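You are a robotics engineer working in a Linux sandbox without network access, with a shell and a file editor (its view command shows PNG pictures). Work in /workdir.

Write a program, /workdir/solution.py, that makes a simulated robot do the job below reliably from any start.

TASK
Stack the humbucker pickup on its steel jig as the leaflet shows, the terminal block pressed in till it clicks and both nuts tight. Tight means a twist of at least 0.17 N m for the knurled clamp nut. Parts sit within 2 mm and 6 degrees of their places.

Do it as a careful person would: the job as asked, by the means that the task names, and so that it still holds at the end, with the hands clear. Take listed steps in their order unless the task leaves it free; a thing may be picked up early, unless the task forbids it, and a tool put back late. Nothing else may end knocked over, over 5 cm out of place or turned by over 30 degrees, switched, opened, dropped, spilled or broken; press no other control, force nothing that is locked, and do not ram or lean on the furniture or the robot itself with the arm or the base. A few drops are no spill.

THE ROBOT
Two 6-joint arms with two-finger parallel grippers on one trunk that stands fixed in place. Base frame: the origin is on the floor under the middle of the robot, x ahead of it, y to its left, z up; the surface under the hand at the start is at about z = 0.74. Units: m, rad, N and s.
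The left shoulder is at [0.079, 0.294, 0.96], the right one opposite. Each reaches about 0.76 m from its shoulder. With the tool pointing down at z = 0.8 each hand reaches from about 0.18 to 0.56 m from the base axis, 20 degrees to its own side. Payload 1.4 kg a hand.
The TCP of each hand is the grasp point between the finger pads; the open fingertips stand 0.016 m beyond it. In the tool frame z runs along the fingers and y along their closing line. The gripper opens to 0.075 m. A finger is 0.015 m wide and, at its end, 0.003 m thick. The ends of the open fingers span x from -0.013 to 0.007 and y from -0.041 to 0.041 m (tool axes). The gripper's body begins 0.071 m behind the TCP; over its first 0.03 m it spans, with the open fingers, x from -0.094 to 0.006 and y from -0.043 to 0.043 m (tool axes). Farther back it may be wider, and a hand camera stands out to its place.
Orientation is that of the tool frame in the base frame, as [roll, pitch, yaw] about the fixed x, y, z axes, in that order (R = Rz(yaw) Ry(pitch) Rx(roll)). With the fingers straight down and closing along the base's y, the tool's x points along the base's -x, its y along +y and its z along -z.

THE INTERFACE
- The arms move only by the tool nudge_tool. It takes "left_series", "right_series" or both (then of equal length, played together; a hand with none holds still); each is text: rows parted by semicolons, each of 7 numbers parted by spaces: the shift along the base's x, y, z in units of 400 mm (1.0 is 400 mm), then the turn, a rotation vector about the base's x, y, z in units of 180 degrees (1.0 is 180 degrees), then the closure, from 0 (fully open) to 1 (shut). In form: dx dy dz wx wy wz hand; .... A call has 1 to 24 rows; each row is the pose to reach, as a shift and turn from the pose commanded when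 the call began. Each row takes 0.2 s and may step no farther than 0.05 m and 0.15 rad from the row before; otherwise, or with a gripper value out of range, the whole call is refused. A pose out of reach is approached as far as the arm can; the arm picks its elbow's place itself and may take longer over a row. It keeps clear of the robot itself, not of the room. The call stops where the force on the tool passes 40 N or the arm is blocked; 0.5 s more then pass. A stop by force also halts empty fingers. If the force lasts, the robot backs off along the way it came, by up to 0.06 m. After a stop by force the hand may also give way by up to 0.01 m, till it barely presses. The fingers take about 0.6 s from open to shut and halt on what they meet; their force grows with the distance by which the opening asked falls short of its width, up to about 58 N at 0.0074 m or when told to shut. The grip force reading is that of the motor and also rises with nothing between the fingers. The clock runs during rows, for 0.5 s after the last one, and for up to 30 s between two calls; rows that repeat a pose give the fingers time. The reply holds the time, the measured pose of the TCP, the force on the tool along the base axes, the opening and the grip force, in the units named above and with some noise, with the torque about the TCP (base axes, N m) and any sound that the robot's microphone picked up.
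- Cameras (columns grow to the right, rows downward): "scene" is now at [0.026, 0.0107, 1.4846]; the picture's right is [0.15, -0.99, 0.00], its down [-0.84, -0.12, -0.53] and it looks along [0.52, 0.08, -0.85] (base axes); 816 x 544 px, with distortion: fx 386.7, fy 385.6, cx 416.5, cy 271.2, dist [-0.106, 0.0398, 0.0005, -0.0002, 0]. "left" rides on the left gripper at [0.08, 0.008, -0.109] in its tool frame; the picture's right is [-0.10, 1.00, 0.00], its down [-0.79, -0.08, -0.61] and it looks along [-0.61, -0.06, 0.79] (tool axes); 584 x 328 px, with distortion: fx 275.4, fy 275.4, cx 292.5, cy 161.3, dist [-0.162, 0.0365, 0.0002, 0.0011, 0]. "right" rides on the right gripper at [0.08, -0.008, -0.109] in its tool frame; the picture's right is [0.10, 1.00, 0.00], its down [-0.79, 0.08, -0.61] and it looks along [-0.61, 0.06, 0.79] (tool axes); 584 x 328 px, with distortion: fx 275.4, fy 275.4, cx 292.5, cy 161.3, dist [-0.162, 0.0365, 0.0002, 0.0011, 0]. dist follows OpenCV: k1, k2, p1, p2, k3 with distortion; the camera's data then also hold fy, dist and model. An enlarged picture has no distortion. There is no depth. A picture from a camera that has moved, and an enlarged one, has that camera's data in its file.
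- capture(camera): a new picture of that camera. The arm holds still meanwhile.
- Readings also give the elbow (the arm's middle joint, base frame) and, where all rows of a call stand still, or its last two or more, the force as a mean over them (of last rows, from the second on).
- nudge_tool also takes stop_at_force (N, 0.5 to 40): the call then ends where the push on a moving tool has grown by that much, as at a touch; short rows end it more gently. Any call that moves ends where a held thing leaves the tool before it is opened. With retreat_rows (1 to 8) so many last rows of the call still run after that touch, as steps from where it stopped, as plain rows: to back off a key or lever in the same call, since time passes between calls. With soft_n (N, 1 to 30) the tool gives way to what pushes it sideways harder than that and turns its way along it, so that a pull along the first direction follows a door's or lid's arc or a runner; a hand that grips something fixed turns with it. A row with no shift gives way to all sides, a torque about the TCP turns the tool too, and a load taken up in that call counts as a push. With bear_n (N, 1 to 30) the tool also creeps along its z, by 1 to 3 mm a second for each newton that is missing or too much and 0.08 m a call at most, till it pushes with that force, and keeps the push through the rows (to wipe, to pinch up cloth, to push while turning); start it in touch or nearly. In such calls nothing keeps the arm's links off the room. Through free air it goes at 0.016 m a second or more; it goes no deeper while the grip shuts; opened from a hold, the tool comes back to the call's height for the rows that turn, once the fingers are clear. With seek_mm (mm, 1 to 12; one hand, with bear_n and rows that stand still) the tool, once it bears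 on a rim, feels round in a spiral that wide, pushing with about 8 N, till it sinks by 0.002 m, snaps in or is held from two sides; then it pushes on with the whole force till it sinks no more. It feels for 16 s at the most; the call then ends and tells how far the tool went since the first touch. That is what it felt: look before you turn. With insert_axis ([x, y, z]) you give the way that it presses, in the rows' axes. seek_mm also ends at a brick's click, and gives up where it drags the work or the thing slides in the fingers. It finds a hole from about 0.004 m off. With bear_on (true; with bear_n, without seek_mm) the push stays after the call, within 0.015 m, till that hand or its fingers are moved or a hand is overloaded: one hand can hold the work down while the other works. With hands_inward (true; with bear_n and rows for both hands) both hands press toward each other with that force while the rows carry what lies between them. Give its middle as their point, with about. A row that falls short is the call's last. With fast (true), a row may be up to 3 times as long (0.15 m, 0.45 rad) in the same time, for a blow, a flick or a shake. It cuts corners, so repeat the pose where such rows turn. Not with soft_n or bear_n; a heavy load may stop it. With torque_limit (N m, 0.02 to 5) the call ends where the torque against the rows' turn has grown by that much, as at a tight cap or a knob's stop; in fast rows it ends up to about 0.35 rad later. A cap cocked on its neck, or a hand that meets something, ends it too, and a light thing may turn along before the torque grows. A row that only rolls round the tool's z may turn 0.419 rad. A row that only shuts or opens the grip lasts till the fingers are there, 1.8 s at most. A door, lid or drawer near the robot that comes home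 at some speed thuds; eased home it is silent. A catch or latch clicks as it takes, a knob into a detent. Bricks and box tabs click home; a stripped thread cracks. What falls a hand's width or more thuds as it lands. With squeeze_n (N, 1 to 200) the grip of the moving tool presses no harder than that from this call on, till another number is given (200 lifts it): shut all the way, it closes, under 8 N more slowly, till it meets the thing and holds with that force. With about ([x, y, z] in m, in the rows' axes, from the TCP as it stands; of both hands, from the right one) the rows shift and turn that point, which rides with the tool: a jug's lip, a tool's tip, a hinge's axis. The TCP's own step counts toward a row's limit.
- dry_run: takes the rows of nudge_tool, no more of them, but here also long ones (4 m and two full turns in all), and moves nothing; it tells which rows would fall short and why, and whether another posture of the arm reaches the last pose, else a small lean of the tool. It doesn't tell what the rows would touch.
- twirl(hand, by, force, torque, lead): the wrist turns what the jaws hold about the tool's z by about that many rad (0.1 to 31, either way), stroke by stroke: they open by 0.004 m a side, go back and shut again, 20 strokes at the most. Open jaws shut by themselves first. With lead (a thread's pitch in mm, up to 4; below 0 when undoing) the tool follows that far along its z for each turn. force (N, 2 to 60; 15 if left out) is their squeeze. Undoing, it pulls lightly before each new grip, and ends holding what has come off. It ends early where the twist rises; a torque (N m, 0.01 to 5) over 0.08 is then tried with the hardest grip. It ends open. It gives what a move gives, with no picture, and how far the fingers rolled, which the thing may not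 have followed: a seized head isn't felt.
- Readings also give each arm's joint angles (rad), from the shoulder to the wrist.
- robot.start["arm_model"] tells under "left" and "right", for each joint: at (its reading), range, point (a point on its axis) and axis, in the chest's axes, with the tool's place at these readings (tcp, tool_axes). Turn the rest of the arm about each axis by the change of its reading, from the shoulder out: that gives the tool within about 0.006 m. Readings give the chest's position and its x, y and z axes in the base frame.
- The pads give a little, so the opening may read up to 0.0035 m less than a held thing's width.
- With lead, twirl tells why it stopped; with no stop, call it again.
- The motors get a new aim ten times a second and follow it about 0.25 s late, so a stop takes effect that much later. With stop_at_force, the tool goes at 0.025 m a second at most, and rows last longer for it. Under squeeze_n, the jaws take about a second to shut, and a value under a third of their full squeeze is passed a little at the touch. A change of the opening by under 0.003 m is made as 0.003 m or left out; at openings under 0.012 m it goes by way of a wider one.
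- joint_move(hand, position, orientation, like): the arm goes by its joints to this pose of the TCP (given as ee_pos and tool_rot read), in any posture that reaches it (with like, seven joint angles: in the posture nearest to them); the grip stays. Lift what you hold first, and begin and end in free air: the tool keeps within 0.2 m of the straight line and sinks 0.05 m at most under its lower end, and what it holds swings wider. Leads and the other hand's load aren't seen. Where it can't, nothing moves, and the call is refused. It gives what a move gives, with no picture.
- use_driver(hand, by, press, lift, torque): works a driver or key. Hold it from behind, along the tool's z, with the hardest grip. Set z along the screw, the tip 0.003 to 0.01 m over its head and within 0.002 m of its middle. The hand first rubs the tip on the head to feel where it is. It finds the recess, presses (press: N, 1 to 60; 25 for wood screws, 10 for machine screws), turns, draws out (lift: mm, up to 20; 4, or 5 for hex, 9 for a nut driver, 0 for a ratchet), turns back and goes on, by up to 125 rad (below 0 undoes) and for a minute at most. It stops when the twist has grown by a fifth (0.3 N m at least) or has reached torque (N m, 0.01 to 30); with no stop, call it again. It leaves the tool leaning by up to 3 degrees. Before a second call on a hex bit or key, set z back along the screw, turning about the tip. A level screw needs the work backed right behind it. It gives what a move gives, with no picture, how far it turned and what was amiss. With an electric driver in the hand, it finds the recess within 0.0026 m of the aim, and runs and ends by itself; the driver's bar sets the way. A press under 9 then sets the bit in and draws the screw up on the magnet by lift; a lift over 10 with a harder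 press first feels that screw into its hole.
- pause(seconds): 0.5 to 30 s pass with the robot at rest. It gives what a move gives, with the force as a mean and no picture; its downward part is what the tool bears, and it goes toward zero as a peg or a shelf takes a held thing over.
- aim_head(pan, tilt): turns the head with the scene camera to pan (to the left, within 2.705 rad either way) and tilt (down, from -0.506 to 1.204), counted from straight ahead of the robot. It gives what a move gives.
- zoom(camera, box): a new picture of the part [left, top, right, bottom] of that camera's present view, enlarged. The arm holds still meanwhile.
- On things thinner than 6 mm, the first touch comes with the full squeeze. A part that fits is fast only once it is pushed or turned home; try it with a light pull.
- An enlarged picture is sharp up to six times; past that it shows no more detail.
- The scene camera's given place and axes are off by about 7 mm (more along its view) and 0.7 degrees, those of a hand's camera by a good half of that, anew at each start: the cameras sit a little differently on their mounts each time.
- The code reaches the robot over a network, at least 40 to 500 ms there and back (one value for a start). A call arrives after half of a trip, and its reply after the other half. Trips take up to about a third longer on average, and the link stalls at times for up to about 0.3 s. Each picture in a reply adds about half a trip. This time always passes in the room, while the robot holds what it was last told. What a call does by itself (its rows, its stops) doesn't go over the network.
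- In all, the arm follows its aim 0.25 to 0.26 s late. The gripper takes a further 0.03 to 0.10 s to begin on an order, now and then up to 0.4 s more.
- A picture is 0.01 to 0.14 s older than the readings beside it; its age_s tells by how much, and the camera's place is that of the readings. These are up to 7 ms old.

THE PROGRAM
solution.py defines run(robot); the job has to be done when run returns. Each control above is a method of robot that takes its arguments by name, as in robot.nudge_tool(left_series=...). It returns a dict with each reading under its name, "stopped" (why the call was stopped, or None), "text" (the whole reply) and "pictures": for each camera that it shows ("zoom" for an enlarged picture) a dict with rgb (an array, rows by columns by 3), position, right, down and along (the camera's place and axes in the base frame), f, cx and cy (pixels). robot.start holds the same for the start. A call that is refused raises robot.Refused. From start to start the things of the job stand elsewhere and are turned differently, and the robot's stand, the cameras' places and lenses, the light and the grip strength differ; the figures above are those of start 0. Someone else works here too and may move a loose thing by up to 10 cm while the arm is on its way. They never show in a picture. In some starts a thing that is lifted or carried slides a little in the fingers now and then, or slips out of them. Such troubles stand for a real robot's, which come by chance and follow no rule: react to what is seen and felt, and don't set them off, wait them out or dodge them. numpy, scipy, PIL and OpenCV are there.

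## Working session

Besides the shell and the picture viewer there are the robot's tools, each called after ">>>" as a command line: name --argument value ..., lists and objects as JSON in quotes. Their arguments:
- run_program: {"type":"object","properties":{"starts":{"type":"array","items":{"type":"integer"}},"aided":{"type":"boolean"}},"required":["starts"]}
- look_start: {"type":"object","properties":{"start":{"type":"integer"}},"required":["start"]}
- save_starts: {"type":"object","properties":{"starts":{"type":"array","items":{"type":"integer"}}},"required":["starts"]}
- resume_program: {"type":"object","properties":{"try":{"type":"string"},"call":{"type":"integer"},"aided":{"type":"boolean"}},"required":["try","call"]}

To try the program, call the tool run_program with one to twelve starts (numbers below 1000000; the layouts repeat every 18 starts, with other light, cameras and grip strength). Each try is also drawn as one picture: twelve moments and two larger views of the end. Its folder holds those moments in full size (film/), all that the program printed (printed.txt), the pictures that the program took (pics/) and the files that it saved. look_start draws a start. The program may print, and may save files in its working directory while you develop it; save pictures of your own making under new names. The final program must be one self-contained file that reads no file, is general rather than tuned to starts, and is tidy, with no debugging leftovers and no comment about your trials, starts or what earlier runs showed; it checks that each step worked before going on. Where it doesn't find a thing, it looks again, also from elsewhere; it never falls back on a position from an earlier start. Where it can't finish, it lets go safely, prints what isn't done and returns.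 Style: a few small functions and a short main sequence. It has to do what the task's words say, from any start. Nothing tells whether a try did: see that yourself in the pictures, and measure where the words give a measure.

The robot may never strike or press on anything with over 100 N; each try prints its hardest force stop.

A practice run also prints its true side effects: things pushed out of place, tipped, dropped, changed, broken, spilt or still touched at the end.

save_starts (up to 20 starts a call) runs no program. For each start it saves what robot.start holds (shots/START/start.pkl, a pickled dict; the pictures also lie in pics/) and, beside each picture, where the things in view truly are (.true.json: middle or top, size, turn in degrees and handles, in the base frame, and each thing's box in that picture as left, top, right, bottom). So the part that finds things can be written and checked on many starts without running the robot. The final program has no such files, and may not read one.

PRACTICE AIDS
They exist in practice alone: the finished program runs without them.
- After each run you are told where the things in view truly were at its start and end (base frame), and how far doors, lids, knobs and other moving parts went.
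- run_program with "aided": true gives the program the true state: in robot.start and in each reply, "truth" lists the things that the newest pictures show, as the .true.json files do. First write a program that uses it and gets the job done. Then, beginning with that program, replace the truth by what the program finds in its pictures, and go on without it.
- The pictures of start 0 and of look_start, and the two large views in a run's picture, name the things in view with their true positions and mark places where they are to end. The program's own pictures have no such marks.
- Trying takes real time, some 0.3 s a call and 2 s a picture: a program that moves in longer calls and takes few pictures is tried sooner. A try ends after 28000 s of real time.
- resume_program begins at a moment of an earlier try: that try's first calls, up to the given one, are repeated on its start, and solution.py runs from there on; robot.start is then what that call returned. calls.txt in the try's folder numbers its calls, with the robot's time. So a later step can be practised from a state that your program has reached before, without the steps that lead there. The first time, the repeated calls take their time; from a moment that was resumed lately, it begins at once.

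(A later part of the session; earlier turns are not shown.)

>>> run_program --starts '[0,2,5,9]'

```text
start 0: the program crashed; ended at 488 s after 190 calls; force stops 0; side effects: bp coil0 is still touched; picture: runs/020_start0/film.png
truly, at the start (base frame, m): potting jig middle [0.475, 0.05, 0.776], turned -90.0 degrees; pickup base plate middle [0.426, 0.27, 0.768], turned -90.0 degrees; pickup coil middle [0.604, 0.295, 0.759], turned -3.0 degrees; pole piece middle [0.495, 0.189, 0.762], turned 76.0 degrees; pole piece middle [0.405, 0.042, 0.762], turned -178.0 degrees; pole piece middle [0.497, -0.184, 0.762], turned -171.0 degrees; pole piece middle [0.514, -0.275, 0.751], turned 46.0 degrees; pickup coil middle [0.525, 0.29, 0.759], turned -93.0 degrees; pole piece middle [0.405, -0.011, 0.762], turned 153.0 degrees; pole piece middle [0.407, -0.068, 0.762], turned -48.0 degrees; pole piece middle [0.383, -0.16, 0.745], turned 91.0 degrees; pole piece middle [0.501, -0.075, 0.762], turned 122.0 degrees; pickup cover middle [0.555, -0.16, 0.761], turned -93.0 degrees; clamp sleeve middle [0.64, 0.158, 0.761], turned -34.0 degrees; clamp sleeve middle [0.59, 0.086, 0.761], turned -22.0 degrees; knurled clamp nut middle [0.552, 0.207, 0.757], turned 102.0 degrees
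truly, at the end (base frame, m): potting jig middle [0.475, 0.05, 0.776], turned -90.0 degrees; pickup base plate middle [0.465, 0.05, 0.773], turned -90.0 degrees; pickup coil middle [0.373, -0.029, 0.758], turned -90.0 degrees; pole piece middle [0.495, 0.189, 0.762], turned 76.0 degrees; pole piece middle [0.405, 0.042, 0.762], turned -178.0 degrees; pole piece middle [0.497, -0.184, 0.762], turned -171.0 degrees; pole piece middle [0.514, -0.275, 0.751], turned 46.0 degrees; pickup coil middle [0.525, 0.29, 0.759], turned -93.0 degrees; pole piece middle [0.405, -0.01, 0.762], turned 150.0 degrees; pole piece middle [0.4, -0.05, 0.756], turned 13.0 degrees; pole piece middle [0.383, -0.16, 0.745], turned 91.0 degrees; pole piece middle [0.501, -0.075, 0.762], turned 122.0 degrees; pickup cover middle [0.555, -0.16, 0.761], turned -93.0 degrees; clamp sleeve middle [0.64, 0.158, 0.761], turned -34.0 degrees; clamp sleeve middle [0.59, 0.086, 0.761], turned -22.0 degrees; knurled clamp nut middle [0.552, 0.207, 0.757], turned 102.0 degrees
160
77 2 block  at [306.7 52.4 745.0] left cost 8 tilt -30 skew 0 rest False t202
125 TROUBLE it doesn't go in t329
141 survey co0.94 cob0.73 coc0.49 bl0.62 nu0.91 nu0.90 sl0.77 sl0.56 pob0.81 pob0.76 pob0.74 pos0.67 pob0.54 pos0.50 pos0.48 pos0.45 t359
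141 2 block  at [305.8 162.9 745.0] left cost 10 tilt -35 skew 0 rest False t359
173  placed 0.71 off [-0.1 0.0 2.1][0.3 3.3 0.0]
173 3 coil cream at [606.3 297.2 759.0] left cost 4 tilt 30 skew 0 rest False t441
185 TROUBLE the jig is not where it was t472
186   ! None ["left hand out of reach, approached as far as the arm can: row 3 (row 3: the arm can't take that pose from this posture; short by 0.009 m and 0.0 rad)"]
Traceback (most recent call last):
  File "solution.py", line 1399, in run
    bench.advance()
    ~~~~~~~~~~~~~^^
  File "solution.py", line 1349, in advance
    self.fit_in(arm, part, guide, at)
    ~~~~~~~~~~~^^^^^^^^^^^^^^^^^^^^^^
  File "solution.py", line 1359, in fit_in
    engage(arm, others, self.stack, guide, at)
    ~~~~~~^^^^^^^^^^^^^^^^^^^^^^^^^^^^^^^^^^^^
  File "solution.py", line 1185, in engage
    raise Trouble("the jig is not where it was")
<run_path>.Trouble: the jig is not where it was

During handling of the above exception, another exception occurred:

Traceback (most recent call last):
  File "solution.py", line 1403, in run
    bench.free_hands()
    ~~~~~~~~~~~~~~~~^^
  File "solution.py", line 1379, in free_hands
    put_by(arm, self.world, poses[np.argmin(costs)], False)
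    ~~~~~~^^^^^^^^^^^^^^^^^^^^^^^^^^^^^^^^^^^^^^^^^^^^^^^^^
  File "solution.py", line 1154, in put_by
    arm.play(arm.shaken(arm.pressing(T, 3), 6, 0.008))
    ~~~~~~~~^^^^^^^^^^^^^^^^^^^^^^^^^^^^^^^^^^^^^^^^^^
  File "solution.py", line 460, in play
    self.note(self.robot.nudge_tool(**{self.side + "_series": series}, **options))
              ~~~~~~~~~~~~~~~~~~~~~^^^^^^^^^^^^^^^^^^^^^^^^^^^^^^^^^^^^^^^^^^^^^^
  File "solution.py", line 1426, in call
    r = getattr(self.robot, name)(**k); CALLS[0] += 1; NOW[0] = r.get("t", NOW[0])
Refused: row 1 steps farther than a row can; nothing moved

start 2: the program crashed; ended at 435 s after 165 calls; force stops 1, the hardest at 43 N; side effects: bp terminal is still touched; picture: runs/020_start2/film.png
truly, at the start (base frame, m): potting jig middle [0.435, 0.023, 0.775], turned 179.0 degrees; pickup base plate middle [0.426, 0.27, 0.768], turned -90.0 degrees; pickup coil middle [0.618, 0.302, 0.759], turned 112.0 degrees; pole piece middle [0.424, 0.145, 0.762], turned 72.0 degrees; pole piece middle [0.465, 0.108, 0.762], turned -110.0 degrees; pole piece middle [0.473, -0.252, 0.762], turned 134.0 degrees; pole piece middle [0.51, -0.258, 0.762], turned 114.0 degrees; pickup coil middle [0.513, 0.327, 0.759], turned -57.0 degrees; pole piece middle [0.387, -0.12, 0.751], turned 81.0 degrees; pole piece middle [0.628, -0.187, 0.762], turned -100.0 degrees; pole piece middle [0.494, -0.11, 0.762], turned 64.0 degrees; pole piece middle [0.405, -0.276, 0.751], turned 77.0 degrees; pickup cover middle [0.555, -0.16, 0.761], turned -93.0 degrees; clamp sleeve middle [0.607, 0.048, 0.761], turned -125.0 degrees; clamp sleeve middle [0.633, -0.149, 0.761], turned 128.0 degrees; knurled clamp nut middle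 [0.632, 0.125, 0.757], turned 102.0 degrees
truly, at the end (base frame, m): potting jig middle [0.434, 0.023, 0.775], turned 179.0 degrees; pickup base plate middle [0.434, 0.013, 0.772], turned -1.0 degrees; pickup coil middle [0.618, 0.302, 0.759], turned 112.0 degrees; pole piece middle [0.424, 0.145, 0.762], turned 72.0 degrees; pole piece middle [0.465, 0.108, 0.762], turned -110.0 degrees; pole piece middle [0.473, -0.252, 0.762], turned 134.0 degrees; pole piece middle [0.51, -0.258, 0.762], turned 114.0 degrees; pickup coil middle [0.513, 0.327, 0.759], turned -57.0 degrees; pole piece middle [0.387, -0.12, 0.751], turned 81.0 degrees; pole piece middle [0.628, -0.187, 0.762], turned -100.0 degrees; pole piece middle [0.494, -0.11, 0.762], turned 64.0 degrees; pole piece middle [0.405, -0.276, 0.751], turned 77.0 degrees; pickup cover middle [0.555, -0.16, 0.761], turned -93.0 degrees; clamp sleeve middle [0.607, 0.048, 0.761], turned -125.0 degrees; clamp sleeve middle [0.633, -0.149, 0.761], turned 128.0 degrees; knurled clamp nut middle [0.632, 0.125, 0.757], turned 102.0 degrees
0.82 [-5.2 8.5 0.2][-1.1 -0.5 4.1] t58
29 bearings right 0.81 [-0.4 0.8 -1.1][-2.5 -0.2 1.0] t80
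29 1 plate  at [421.8 278.5 766.9] left cost 2 tilt -0 skew 0 rest False t80
57  placed 0.85 off [0.0 0.2 0.0][1.0 -0.2 -0.1]
57 2 block  at [571.4 1.5 756.0] right cost 19 tilt 30 skew 0 rest [346.0 -111.6 745.0] t156
77 2 block  at [341.3 -109.6 745.0] right cost 9 tilt -35 skew 0 rest False t212
124 TROUBLE it doesn't go in t328
140 survey co0.95 cob0.63 coc0.46 bl0.64 nu0.92 nu0.91 sl0.84 sl0.64 pob0.77 pos0.75 pos0.73 pob0.71 pob0.68 pob0.54 pos0.53 pos0.48 t361
140 2 block  at [304.3 -105.8 745.0] right cost 8 tilt -35 skew 0 rest False t361
164   ! stopped in row 4 (right hand): the force on the tool passed its limit at 43 N (the readings are from after the stop); the commanded pose is now the measured one ['stops so far: 1, the hardest at 43 N', 'stopped in row 4 (right hand): the force on the tool passed its limit at 43 N (the readings are from after the stop); the commanded pose is now the measured one']
Traceback (most recent call last):
  File "solution.py", line 1399, in run
    bench.advance()
    ~~~~~~~~~~~~~^^
  File "solution.py", line 1349, in advance
    self.fit_in(arm, part, guide, at)
    ~~~~~~~~~~~^^^^^^^^^^^^^^^^^^^^^^
  File "solution.py", line 1360, in fit_in
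    {"block": press_home, "nut": screw_down}.get(part.kind, lower)(arm, Ground(others), guide.T @ pose(at))
    ~~~~~~~~~~~~~~~~~~~~~~~~~~~~~~~~~~~~~~~~~~~~~~~~~~~~~~~~~~~~~~^^^^^^^^^^^^^^^^^^^^^^^^^^^^^^^^^^^^^^^^^
  File "solution.py", line 1257, in press_home
    arm.play([arm.pressing(T, d) for d in np.linspace(last, 2, 8)])
    ~~~~~~~~^^^^^^^^^^^^^^^^^^^^^^^^^^^^^^^^^^^^^^^^^^^^^^^^^^^^^^^
  File "solution.py", line 460, in play
    self.note(self.robot.nudge_tool(**{self.side + "_series": series}, **options))
              ~~~~~~~~~~~~~~~~~~~~~^^^^^^^^^^^^^^^^^^^^^^^^^^^^^^^^^^^^^^^^^^^^^^
  File "solution.py", line 1426, in call
    r = getattr(self.robot, name)(**k); CALLS[0] += 1; NOW[0] = r.get("t", NOW[0])
Refused: row 1 steps farther than a row can; nothing moved

start 5: the program crashed; ended at 285 s after 107 calls; force stops 1, the hardest at 41 N; side effects: bp terminal is still touched; picture: runs/020_start5/film.png
truly, at the start (base frame, m): potting jig middle [0.475, 0.15, 0.776], turned -90.0 degrees; pickup base plate middle [0.426, 0.37, 0.768], turned -90.0 degrees; pickup coil middle [0.657, 0.418, 0.757], turned -166.0 degrees; pole piece middle [0.492, -0.148, 0.762], turned 107.0 degrees; pole piece middle [0.45, 0.032, 0.762], turned -93.0 degrees; pole piece middle [0.558, -0.182, 0.745], turned 180.0 degrees; pole piece middle [0.39, 0.078, 0.751], turned -126.0 degrees; pickup coil middle [0.525, 0.39, 0.759], turned -93.0 degrees; pole piece middle [0.632, -0.113, 0.762], turned 43.0 degrees; pole piece middle [0.39, -0.051, 0.751], turned -18.0 degrees; pole piece middle [0.557, -0.143, 0.762], turned 110.0 degrees; pole piece middle [0.533, -0.14, 0.762], turned -175.0 degrees; pickup cover middle [0.569, -0.049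, 0.761], turned -172.0 degrees; clamp sleeve middle [0.63, 0.06, 0.761], turned -21.0 degrees; clamp sleeve middle [0.574, 0.292, 0.761], turned -63.0 degrees; knurled clamp nut middle [0.535, 0.28, 0.757], turned -21.0 degrees
truly, at the end (base frame, m): potting jig middle [0.476, 0.15, 0.776], turned -90.0 degrees; pickup base plate middle [0.466, 0.149, 0.774], turned -90.0 degrees; pickup coil middle [0.657, 0.418, 0.757], turned -166.0 degrees; pole piece middle [0.492, -0.148, 0.762], turned 107.0 degrees; pole piece middle [0.45, 0.032, 0.762], turned -93.0 degrees; pole piece middle [0.558, -0.182, 0.745], turned 180.0 degrees; pole piece middle [0.39, 0.078, 0.751], turned -126.0 degrees; pickup coil middle [0.525, 0.39, 0.759], turned -93.0 degrees; pole piece middle [0.632, -0.113, 0.762], turned 43.0 degrees; pole piece middle [0.39, -0.051, 0.751], turned -18.0 degrees; pole piece middle [0.557, -0.143, 0.762], turned 110.0 degrees; pole piece middle [0.533, -0.14, 0.762], turned -175.0 degrees; pickup cover middle [0.569, -0.049, 0.761], turned -172.0 degrees; clamp sleeve middle [0.63, 0.06, 0.761], turned -21.0 degrees; clamp sleeve middle [0.574, 0.292, 0.761], turned -63.0 degrees; knurled clamp nut middle [0.535, 0.28, 0.757], turned -21.0 degrees
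13 survey pl0.71 co0.83 cob0.75 coc0.53 bl0.78 nu0.92 nu0.88 sl0.72 sl0.65 pos0.70 pob0.69 pos0.68 pob0.64 pos0.62 pob0.57 pob0.51 pos0.45 t18
20 bearings left 0.86 [14.0 3.7 0.4][1.3 -0.0 -3.3] t61
29 bearings right 0.75 [5.7 18.0 1.4][2.8 -3.2 0.8] t84
29 1 plate  at [442.5 370.6 767.3] left cost 2 tilt -0 skew 0 rest False t84
56  placed 0.80 off [-0.1 -0.0 1.6][-0.3 0.4 -0.2]
56 2 block  at [570.2 79.1 756.0] left cost 16 tilt 15 skew 0 rest [358.3 146.6 745.0] t164
72 2 block  at [354.3 153.2 745.0] left cost 8 tilt -35 skew 0 rest False t204
102   ! None ['heard: snap']
106   ! stopped in row 4 (left hand): the force on the tool passed its limit at 41 N (the readings are from after the stop); the commanded pose is now the measured one ['stops so far: 1, the hardest at 41 N', 'stopped in row 4 (left hand): the force on the tool passed its limit at 41 N (the readings are from after the stop); the commanded pose is now the measured one']
Traceback (most recent call last):
  File "solution.py", line 1399, in run
    bench.advance()
    ~~~~~~~~~~~~~^^
  File "solution.py", line 1349, in advance
    self.fit_in(arm, part, guide, at)
    ~~~~~~~~~~~^^^^^^^^^^^^^^^^^^^^^^
  File "solution.py", line 1360, in fit_in
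    {"block": press_home, "nut": screw_down}.get(part.kind, lower)(arm, Ground(others), guide.T @ pose(at))
    ~~~~~~~~~~~~~~~~~~~~~~~~~~~~~~~~~~~~~~~~~~~~~~~~~~~~~~~~~~~~~~^^^^^^^^^^^^^^^^^^^^^^^^^^^^^^^^^^^^^^^^^
  File "solution.py", line 1257, in press_home
    arm.play([arm.pressing(T, d) for d in np.linspace(last, 2, 8)])
    ~~~~~~~~^^^^^^^^^^^^^^^^^^^^^^^^^^^^^^^^^^^^^^^^^^^^^^^^^^^^^^^
  File "solution.py", line 460, in play
    self.note(self.robot.nudge_tool(**{self.side + "_series": series}, **options))
              ~~~~~~~~~~~~~~~~~~~~~^^^^^^^^^^^^^^^^^^^^^^^^^^^^^^^^^^^^^^^^^^^^^^
  File "solution.py", line 1426, in call
    r = getattr(self.robot, name)(**k); CALLS[0] += 1; NOW[0] = r.get("t", NOW[0])
Refused: row 1 steps farther than a row can; nothing moved

start 9: the program ran to its end; ended at 767 s after 317 calls; force stops 0; side effects: none; picture: runs/020_start9/film.png
truly, at the start (base frame, m): potting jig middle [0.475, 0.05, 0.776], turned -90.0 degrees; pickup base plate middle [0.426, 0.27, 0.768], turned -90.0 degrees; pickup coil middle [0.633, 0.349, 0.759], turned -10.0 degrees; pole piece middle [0.625, -0.188, 0.762], turned -143.0 degrees; pole piece middle [0.401, 0.028, 0.762], turned 12.0 degrees; pole piece middle [0.435, -0.282, 0.745], turned -178.0 degrees; pole piece middle [0.383, -0.136, 0.745], turned 89.0 degrees; pickup coil middle [0.513, 0.3, 0.759], turned -95.0 degrees; pole piece middle [0.491, 0.164, 0.762], turned -73.0 degrees; pole piece middle [0.498, -0.201, 0.762], turned 97.0 degrees; pole piece middle [0.533, -0.257, 0.762], turned 103.0 degrees; pole piece middle [0.409, -0.061, 0.762], turned -120.0 degrees; pickup cover middle [0.555, -0.16, 0.761], turned -93.0 degrees; clamp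 sleeve middle [0.593, 0.263, 0.761], turned -9.0 degrees; clamp sleeve middle [0.616, 0.211, 0.761], turned 122.0 degrees; knurled clamp nut middle [0.533, 0.189, 0.757], turned 29.0 degrees
truly, at the end (base frame, m): potting jig middle [0.475, 0.05, 0.776], turned -90.0 degrees; pickup base plate middle [0.466, 0.051, 0.773], turned -90.0 degrees; pickup coil middle [0.419, -0.166, 0.765], turned -91.0 degrees; pole piece middle [0.625, -0.188, 0.762], turned -143.0 degrees; pole piece middle [0.409, 0.016, 0.756], turned 33.0 degrees; pole piece middle [0.435, -0.282, 0.745], turned -178.0 degrees; pole piece middle [0.383, -0.136, 0.745], turned 89.0 degrees; pickup coil middle [0.513, 0.3, 0.759], turned -95.0 degrees; pole piece middle [0.491, 0.164, 0.762], turned -73.0 degrees; pole piece middle [0.498, -0.201, 0.762], turned 97.0 degrees; pole piece middle [0.533, -0.257, 0.762], turned 103.0 degrees; pole piece middle [0.409, -0.061, 0.762], turned -120.0 degrees; pickup cover middle [0.555, -0.16, 0.761], turned -93.0 degrees; clamp sleeve middle [0.593, 0.263, 0.761], turned -9.0 degrees; clamp sleeve middle [0.616, 0.211, 0.761], turned 122.0 degrees; knurled clamp nut middle [0.533, 0.189, 0.757], turned 29.0 degrees
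13 survey pl0.75 co0.95 cob0.74 coc0.46 bl0.72 nu0.90 nu0.81 sl0.86 sl0.73 pob0.82 pos0.69 pos0.68 pob0.67 pos0.60 pob0.60 pos0.56 pob0.44 t16
20 bearings left 0.82 [4.4 10.1 -0.0][1.0 0.7 -1.6] t56
29 bearings right 0.80 [4.7 -5.7 -1.5][-1.3 3.3 -2.7] t78
29 1 plate  at [429.3 274.4 767.0] left cost 3 tilt 15 skew 0 rest False t78
57  placed 0.88 off [-0.1 0.0 2.6][-0.2 0.8 0.2]
57 2 block  at [623.9 -97.4 756.0] right cost 24 tilt 35 skew 20 rest [305.1 -4.3 745.0] t152
76 2 block  at [307.3 -1.6 745.0] left cost 9 tilt -30 skew 0 rest False t203
135 TROUBLE it doesn't go in t350
151 survey co0.95 cob0.74 coc0.46 bl0.73 nu0.91 nu0.86 sl0.85 sl0.73 pob0.83 pos0.72 pos0.66 pos0.64 pos0.54 pob0.46 pob0.46 pob0.37 t379
151 2 block  at [309.1 163.0 745.0] left cost 15 tilt 0 skew 0 rest [304.6 111.7 745.0] t379
168 2 block  at [308.6 109.9 745.0] right cost 9 tilt -30 skew 0 rest False t438
198 TROUBLE the fingers don't get round it t504
210 survey co0.94 cob0.73 coc0.46 bl0.71 nu0.91 nu0.86 sl0.85 sl0.74 pob0.83 pos0.73 pob0.71 pos0.66 pos0.63 pos0.55 pob0.51 pob0.48 t520
210 2 block  at [308.3 109.3 745.0] right cost 9 tilt -30 skew 0 rest False t520
254  placed 0.50 off [-0.0 0.0 2.8][0.1 0.7 -0.0]
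254 3 coil cream at [635.6 353.4 759.2] left cost 5 tilt 30 skew 0 rest False t622
277  placed 0.41 off [0.0 -0.0 5.4][-0.4 -0.7 0.3]
277 TROUBLE it stands too high t677
289 survey co0.95 cob0.73 coc0.25 nu0.90 nu0.86 sl0.85 sl0.73 pob0.79 pos0.71 pos0.65 pos0.63 pob0.60 pos0.54 pob0.48 pob0.43 t694
289 3 coil cream at [439.7 94.5 759.0] right cost 4 tilt 10 skew 0 rest False t694
305 TROUBLE the fingers don't get round it t749
317 survey co0.95 cob0.74 coc0.28 nu0.91 nu0.87 sl0.83 sl0.74 pob0.81 pos0.70 pos0.67 pob0.64 pos0.62 pos0.55 pob0.51 pob0.45 t766
```

```bash
cd /workdir; sed -n '/^77 2 block/,/^141 survey/p' runs/020_start0/said.txt | cut -c1-170; echo; sed -n '/^72 2 block/,$p' runs/020_start5/said.txt | cut -c1-170; grep -h "placed" runs/019*/said.txt runs/018*/said.txt runs/017*/said.txt
```

```text
77 2 block  at [306.7 52.4 745.0] left cost 8 tilt -30 skew 0 rest False
81  pick 0.70 0.88 part [-0.1 0.0 0.0][0.0 0.0 -0.1] err [4.3 3.3 -0.5][0.4 -1.2 0.4] miss [3.3 5.1 16.4][0.6 -0.5 0.7]
83  touched -1.2
85  pick 0.00 0.97 part [1.5 0.6 0.0][-0.0 0.0 1.0] err [4.4 3.3 -1.8][0.4 -1.2 0.4] miss [0.7 -1.1 0.2][-0.5 0.2 -0.8]
86  closed 17.0 of 18 force 58.4 moved [-0.7 -1.1 -0.0][-0.2 0.4 -0.8]
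90   hold 0.81 [0.1 0.0 0.1][0.0 -1.3 -0.0] tries (0.0, 0, 1)
90  wide 0.73 0.66 stack [-0.2 0.3 -0.0][0.0 -0.0 -0.6] err [-0.7 2.4 3.1][-0.2 -1.3 0.3] miss [-1.0 2.1 15.2][0.3 -2.3 0.4]
92   close 0.43 [0.0 0.0 -0.0] hold 0.79 [-0.0 -0.2 -0.0][-0.0 -0.1 -0.1] err [-0.7 3.3 3.2][-0.2 -1.3 0.3]
92  hover miss [-0.9 -0.1 3.8][0.2 -0.0 -0.4]
93  stir 3 miss [1.6 -0.1 0.7][-0.2 -0.7 0.0]
94  stir 4.5 miss [1.6 -0.3 0.8][-0.1 -0.6 0.2]
95   close 0.44 [0.0 0.0 0.0] hold 0.59 [-0.0 -0.1 -0.0][0.1 -0.0 -0.1] err [-0.7 2.5 3.8][-0.2 -1.3 0.3]
95  touch miss [1.6 -1.2 1.4][-0.1 -0.6 0.1]
97   close 0.38 [0.0 -0.0 0.0] hold 0.74 [0.0 0.0 0.0][0.1 -0.0 -0.1] err [-0.6 3.7 4.3][-0.2 -1.3 0.3]
97  hover miss [-0.4 0.2 4.3][0.1 -0.0 -0.5]
98  stir 3 miss [1.4 -0.5 2.3][-0.1 -0.9 0.5]
99  stir 4.5 miss [1.7 -0.2 2.5][-0.2 -0.9 0.7]
100  stir 6 miss [1.8 -0.3 2.1][0.3 -0.9 0.7]
101   close 0.40 [0.0 -0.0 0.0] hold 0.56 [-0.0 -0.0 0.0][0.1 -0.0 -0.0] err [-0.7 2.7 3.6][-0.2 -1.3 0.3]
101  touch miss [1.7 -1.3 1.4][0.5 -0.9 0.7]
103   close 0.29 [0.0 0.0 0.0] hold 0.84 [0.0 0.0 -0.0][-0.2 -0.1 -0.1] err [-0.6 2.8 4.7][-0.2 -1.3 0.3]
103  hover miss [-0.1 0.7 5.6][-0.0 0.1 0.1]
104  stir 3 miss [1.4 -1.0 2.2][-0.4 -1.0 0.1]
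105  stir 4.5 miss [1.5 -1.3 2.4][-0.4 -1.0 0.6]
106  stir 6 miss [2.6 -0.2 2.8][0.4 -1.0 0.5]
107   close 0.33 [-0.0 0.0 0.0] hold 0.54 [0.0 -0.0 0.0][0.1 -0.0 -0.0] err [-0.6 2.0 4.2][-0.2 -1.3 0.3]
107  touch miss [2.6 -1.0 2.3][0.5 -1.0 0.5]
109   close 0.34 [0.0 -0.0 0.0] hold 0.77 [0.0 0.0 -0.0][0.0 -0.0 -0.1] err [-0.6 2.7 4.4][-0.2 -1.3 0.3]
109  hover miss [-0.1 -1.0 4.7][-0.1 -0.2 -0.2]
110  stir 3 miss [1.7 -0.4 2.4][-0.4 -0.6 -0.1]
111  stir 4.5 miss [0.5 -1.2 2.4][-0.5 -0.6 0.1]
112  stir 6 miss [2.1 -0.7 2.4][-0.0 -0.8 0.3]
113   close 0.41 [0.0 0.0 -0.0] hold 0.66 [0.0 -0.0 0.0][-0.2 -0.0 -0.1] err [-0.6 1.9 3.4][-0.2 -1.3 0.3]
113  touch miss [2.1 -1.5 1.4][-0.3 -0.8 0.3]
115   close 0.41 [-0.0 0.0 0.0] hold 0.88 [0.0 0.0 -0.0][0.3 -0.0 -0.0] err [-0.6 3.1 3.1][-0.2 -1.3 0.3]
115  hover miss [-0.0 1.6 4.9][0.4 -0.0 0.1]
116  stir 3 miss [2.0 0.9 1.5][-0.7 -0.6 0.3]
117  stir 4.5 miss [0.6 0.1 1.2][-0.5 -0.3 0.3]
118  stir 6 miss [2.2 -0.7 1.3][-0.4 -0.6 0.3]
119   close 0.43 [0.0 0.0 -0.0] hold 0.63 [0.0 0.1 0.0][-0.0 0.0 0.0] err [-0.6 2.0 3.2][-0.2 -1.3 0.3]
119  touch miss [2.2 -1.6 1.4][-0.4 -0.6 0.3]
121   close 0.42 [0.0 0.0 0.0] hold 0.82 [-0.0 -0.1 -0.0][-0.1 -0.0 -0.1] err [-0.6 2.5 3.1][-0.2 -1.3 0.3]
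121  hover miss [0.5 1.8 4.9][-0.1 -0.0 0.0]
122  stir 3 miss [1.8 -1.1 1.1][-0.4 -0.6 0.1]
123  stir 4.5 miss [0.5 -0.3 1.2][-0.3 -0.3 0.2]
124  stir 6 miss [1.1 -1.8 1.2][-0.3 -0.6 0.1]
125   close 0.40 [0.0 0.0 -0.0] hold 0.60 [-0.0 -0.1 0.0][0.0 -0.1 -0.1] err [-0.6 3.0 3.4][-0.2 -1.3 0.3]
125  touch miss [1.2 -1.4 1.5][-0.3 -0.7 0.0]
125 TROUBLE it doesn't go in
130  rest err [2.6 3.3 -0.3][0.5 -0.7 0.4] miss [-1.2 0.7 -2.0][0.4 0.4 0.1]
141 survey co0.94 cob0.73 coc0.49 bl0.62 nu0.91 nu0.90 sl0.77 sl0.56 pob0.81 pob0.76 pob0.74 pos0.67 pob0.54 pos0.50 pos0.48 pos0.45

72 2 block  at [354.3 153.2 745.0] left cost 8 tilt -35 skew 0 rest False
76  pick 0.80 0.87 part [-0.0 0.0 0.0][-0.0 0.0 0.0] err [10.5 -1.1 -3.1][1.5 -0.9 -2.7] miss [-0.2 -4.7 16.6][0.7 0.7 -0.3]
78  touched 2.5
80  pick 0.00 0.91 part [-0.3 1.0 0.0][-0.0 -0.0 1.0] err [10.4 -1.1 -0.6][1.5 -0.9 -2.7] miss [-0.2 0.4 0.2][0.5 0.3 -1.1]
81  closed 17.1 of 18 force 55.3 moved [-0.0 0.7 0.3][0.5 0.2 -1.0]
86   hold 0.82 [0.0 -0.1 -0.0][-0.0 0.6 0.0] tries (0.0, 0, 1)
86  wide 0.62 0.53 stack [1.3 -0.1 0.0][-0.0 0.0 0.6] err [12.5 4.2 -1.1][2.7 -0.5 -1.6] miss [-1.9 4.6 12.9][1.1 0.8 -1.4]
88   close 0.35 [0.0 0.0 -0.0] hold 0.83 [0.0 -0.0 0.3][-0.2 0.1 -0.2] err [12.4 4.7 -2.6][2.7 -0.5 -1.6]
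88  hover miss [-1.0 0.2 3.7][-0.3 0.3 -0.4]
89  stir 3 miss [-0.4 2.0 -0.3][0.1 -0.5 0.2]
90  stir 4.5 miss [-0.3 1.4 -0.2][0.0 -0.6 0.4]
91   close 0.45 [-0.0 0.0 -0.0] hold 0.61 [-0.0 -0.0 -0.0][-0.0 0.0 -0.1] err [12.2 3.2 -3.9][2.7 -0.5 -1.6]
91  touch miss [-0.4 -0.1 -1.5][-0.0 -0.6 0.3]
93   close 0.39 [-0.0 0.0 -0.0] hold 0.82 [-0.0 0.1 0.0][0.2 0.1 -0.2] err [12.1 3.3 -5.0][2.7 -0.5 -1.6]
93  hover miss [0.1 0.2 3.5][0.3 0.0 -0.2]
94  stir 3 miss [-1.1 0.2 -2.2][-0.1 0.1 -0.0]
95  stir 4.5 miss [-1.5 0.2 -2.2][-0.0 0.1 0.2]
96  stir 6 miss [-1.1 -0.5 -2.4][0.1 -0.1 0.2]
97   close 0.50 [0.0 0.0 -0.0] hold 0.80 [-0.0 -0.0 0.0][0.1 -0.0 -0.1] err [12.1 3.9 -6.1][2.7 -0.5 -1.6]
97  touch miss [-1.1 0.1 -3.4][0.2 -0.2 0.1]
98  press 16 miss [-1.0 0.1 0.8][-0.3 -0.7 0.0] F [-1.5, -0.4, 3.4]
99  press 24 miss [-1.2 -0.2 -0.0][-0.1 -0.9 0.1] F [-4.9, 1.0, 8.8]
100  press 32 miss [-1.4 -0.3 -0.9][-0.1 -1.0 -0.1] F [-6.0, 1.3, 13.4]
101  press 40 miss [-1.7 -0.1 -1.6][0.0 -1.7 0.0] F [-5.6, 1.0, 13.4]
102   ! None ['heard: snap']
102  press 48 miss [-2.3 0.0 -2.8][0.1 -1.6 -0.2] F [-10.3, 0.5, 18.0]
103  press 56 miss [-2.4 0.0 -3.7][0.5 -1.9 -0.1] F [-13.8, 3.0, 22.1]
104  press 64 miss [-2.6 0.6 -4.5][0.4 -2.1 -0.0] F [-14.8, 3.3, 26.7]
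105  press 72 miss [-4.0 1.7 -8.2][1.0 -2.1 -0.1] F [-18.6, 1.8, 28.8]
106   ! stopped in row 4 (left hand): the force on the tool passed its limit at 41 N (the readings are from after the stop); the commanded pose is now the measured one ['
106  press 80 miss [-1.0 0.0 0.2][0.9 -4.1 0.6] F [-2.5, 1.0, 4.2]
65  placed 0.74 off [0.0 -0.0 0.0][-0.3 -0.2 -0.1]
59  placed 0.85 off [-0.0 0.0 1.3][0.1 0.6 -0.1]
79  placed 0.70 off [-0.0 -0.1 1.1][-0.2 0.2 -0.3]
56  placed 0.32 off [-0.0 -0.0 9.7][-0.4 -0.0 -0.2]
48  placed 0.68 0.88 off [-0.8 1.0 1.7][-0.6 0.6 -0.3]
55  placed 0.79 0.88 off [-0.4 0.2 -0.7][-0.0 1.3 0.3]
```

```bash
cd /workdir/dev; python show.py 020_start0 79-100
```

```text
6
```

View /tmp/a.png

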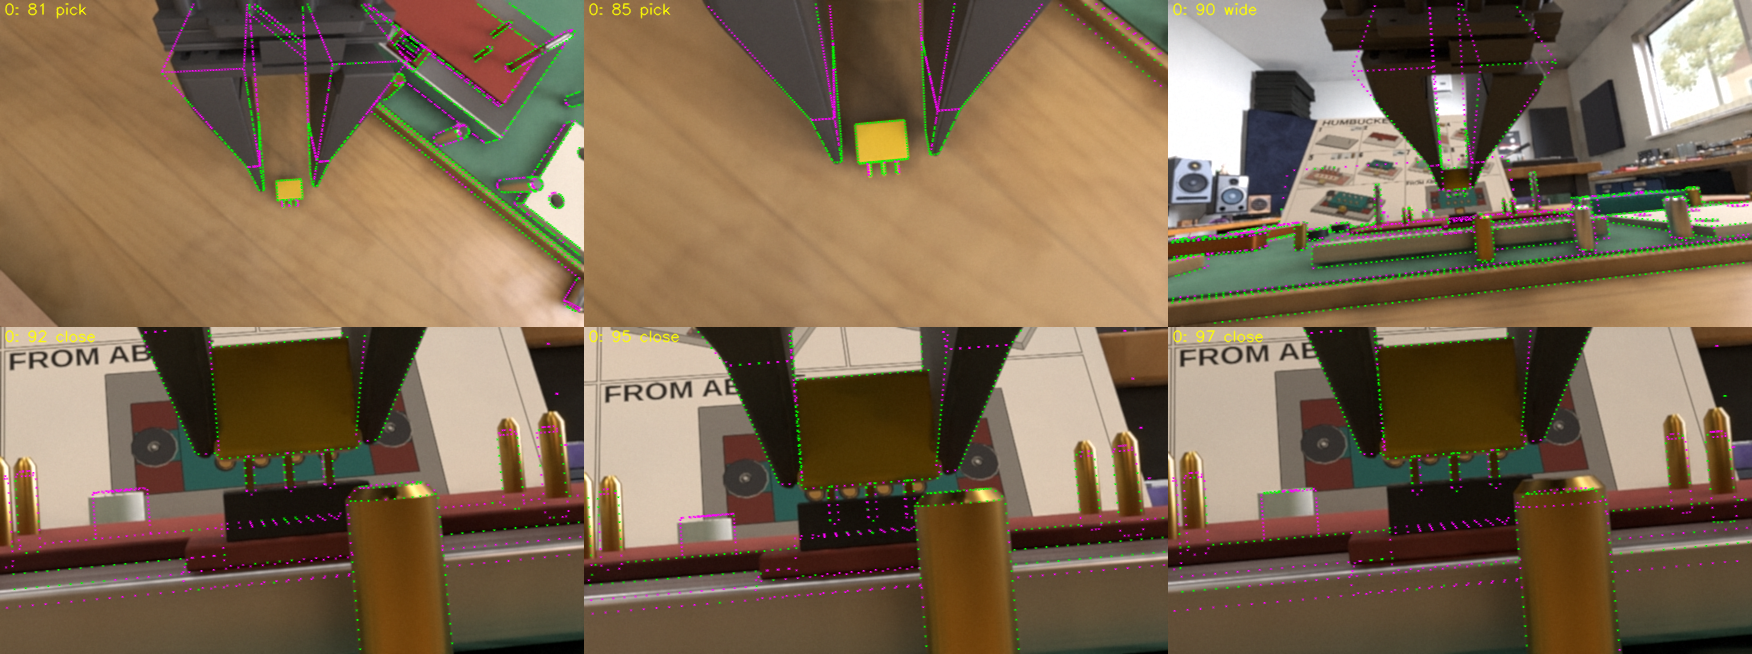

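```bash
cd /workdir/dev; python show.py x1.6 raw 020_start0 95 020_start5 91 020_start9 90-99 020_start2 95; ls ../runs/020_start0/ ../runs/020_start0/film; grep -h "lower\|hold \[" ../runs/020_start0/said.txt | head -20; grep -h "lower" ../runs/020_start[259]/said.txt
```

```text
5
../runs/020_start0/:
calls.txt
film
film.png
log.pkl
pics
printed.txt
said.txt
solution.py

../runs/020_start0/film:
00_0s.png
01_20s.png
02_63s.png
03_96s.png
04_114s.png
05_147s.png
06_176s.png
07_226s.png
08_270s.png
09_335s.png
10_408s.png
11_488s.png
49  lower to 5.0 miss [-2.0 0.1 16.5][-0.0 0.3 -0.0]
50  lower to 5.0 miss [-1.5 0.1 8.5][-0.1 -0.1 0.0]
51  lower to 5.0 miss [-1.9 -0.8 8.3][-0.2 -0.2 0.0]
52  lower to 5.0 miss [-1.1 -0.2 8.4][-0.4 -0.7 -0.2]
53  lower to 5.0 miss [-0.4 0.2 8.4][-0.1 -0.4 0.3]
54  lower to 5.0 miss [0.5 0.1 9.0][-0.2 -0.5 0.2]
50  lower to 4.0 miss [-2.4 0.2 17.4][0.1 -0.3 0.0]
51  lower to 4.0 miss [-1.5 0.6 8.1][0.1 -0.2 0.0]
52  lower to 4.0 miss [-1.8 0.7 5.0][0.0 -0.4 -0.1]
45  lower to 3.6 miss [0.2 1.4 24.5][-0.3 -0.4 -0.2]
46  lower to 3.6 miss [-0.2 2.2 14.6][-0.2 -0.1 0.0]
47  lower to 3.6 miss [-0.4 1.9 7.1][-0.2 0.0 0.0]
48  lower to 3.6 miss [-0.1 1.5 7.0][-0.2 -0.2 0.0]
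49  lower to 3.6 miss [0.5 2.5 6.7][-0.4 -0.7 0.2]
50  lower to 3.6 miss [0.4 2.2 6.5][-0.1 -0.4 0.3]
51  lower to 3.6 miss [1.1 2.3 6.9][0.0 -0.4 0.2]
47  lower to 6.8 miss [-2.0 0.5 20.2][-0.1 -0.1 -0.3]
48  lower to 6.8 miss [-2.0 0.6 11.7][-0.2 -0.4 -0.4]
49  lower to 6.8 miss [-1.8 -0.3 11.3][0.0 -0.1 -0.2]
50  lower to 6.8 miss [-1.6 0.3 11.0][-0.1 -0.5 -0.0]
51  lower to 6.8 miss [-0.9 1.1 11.5][-0.1 -0.4 -0.1]
52  lower to 6.8 miss [-2.2 -0.9 10.9][0.0 -0.4 -0.2]
272  lower to 0.0 miss [-1.5 6.2 -4.6][0.6 0.2 0.2]
```

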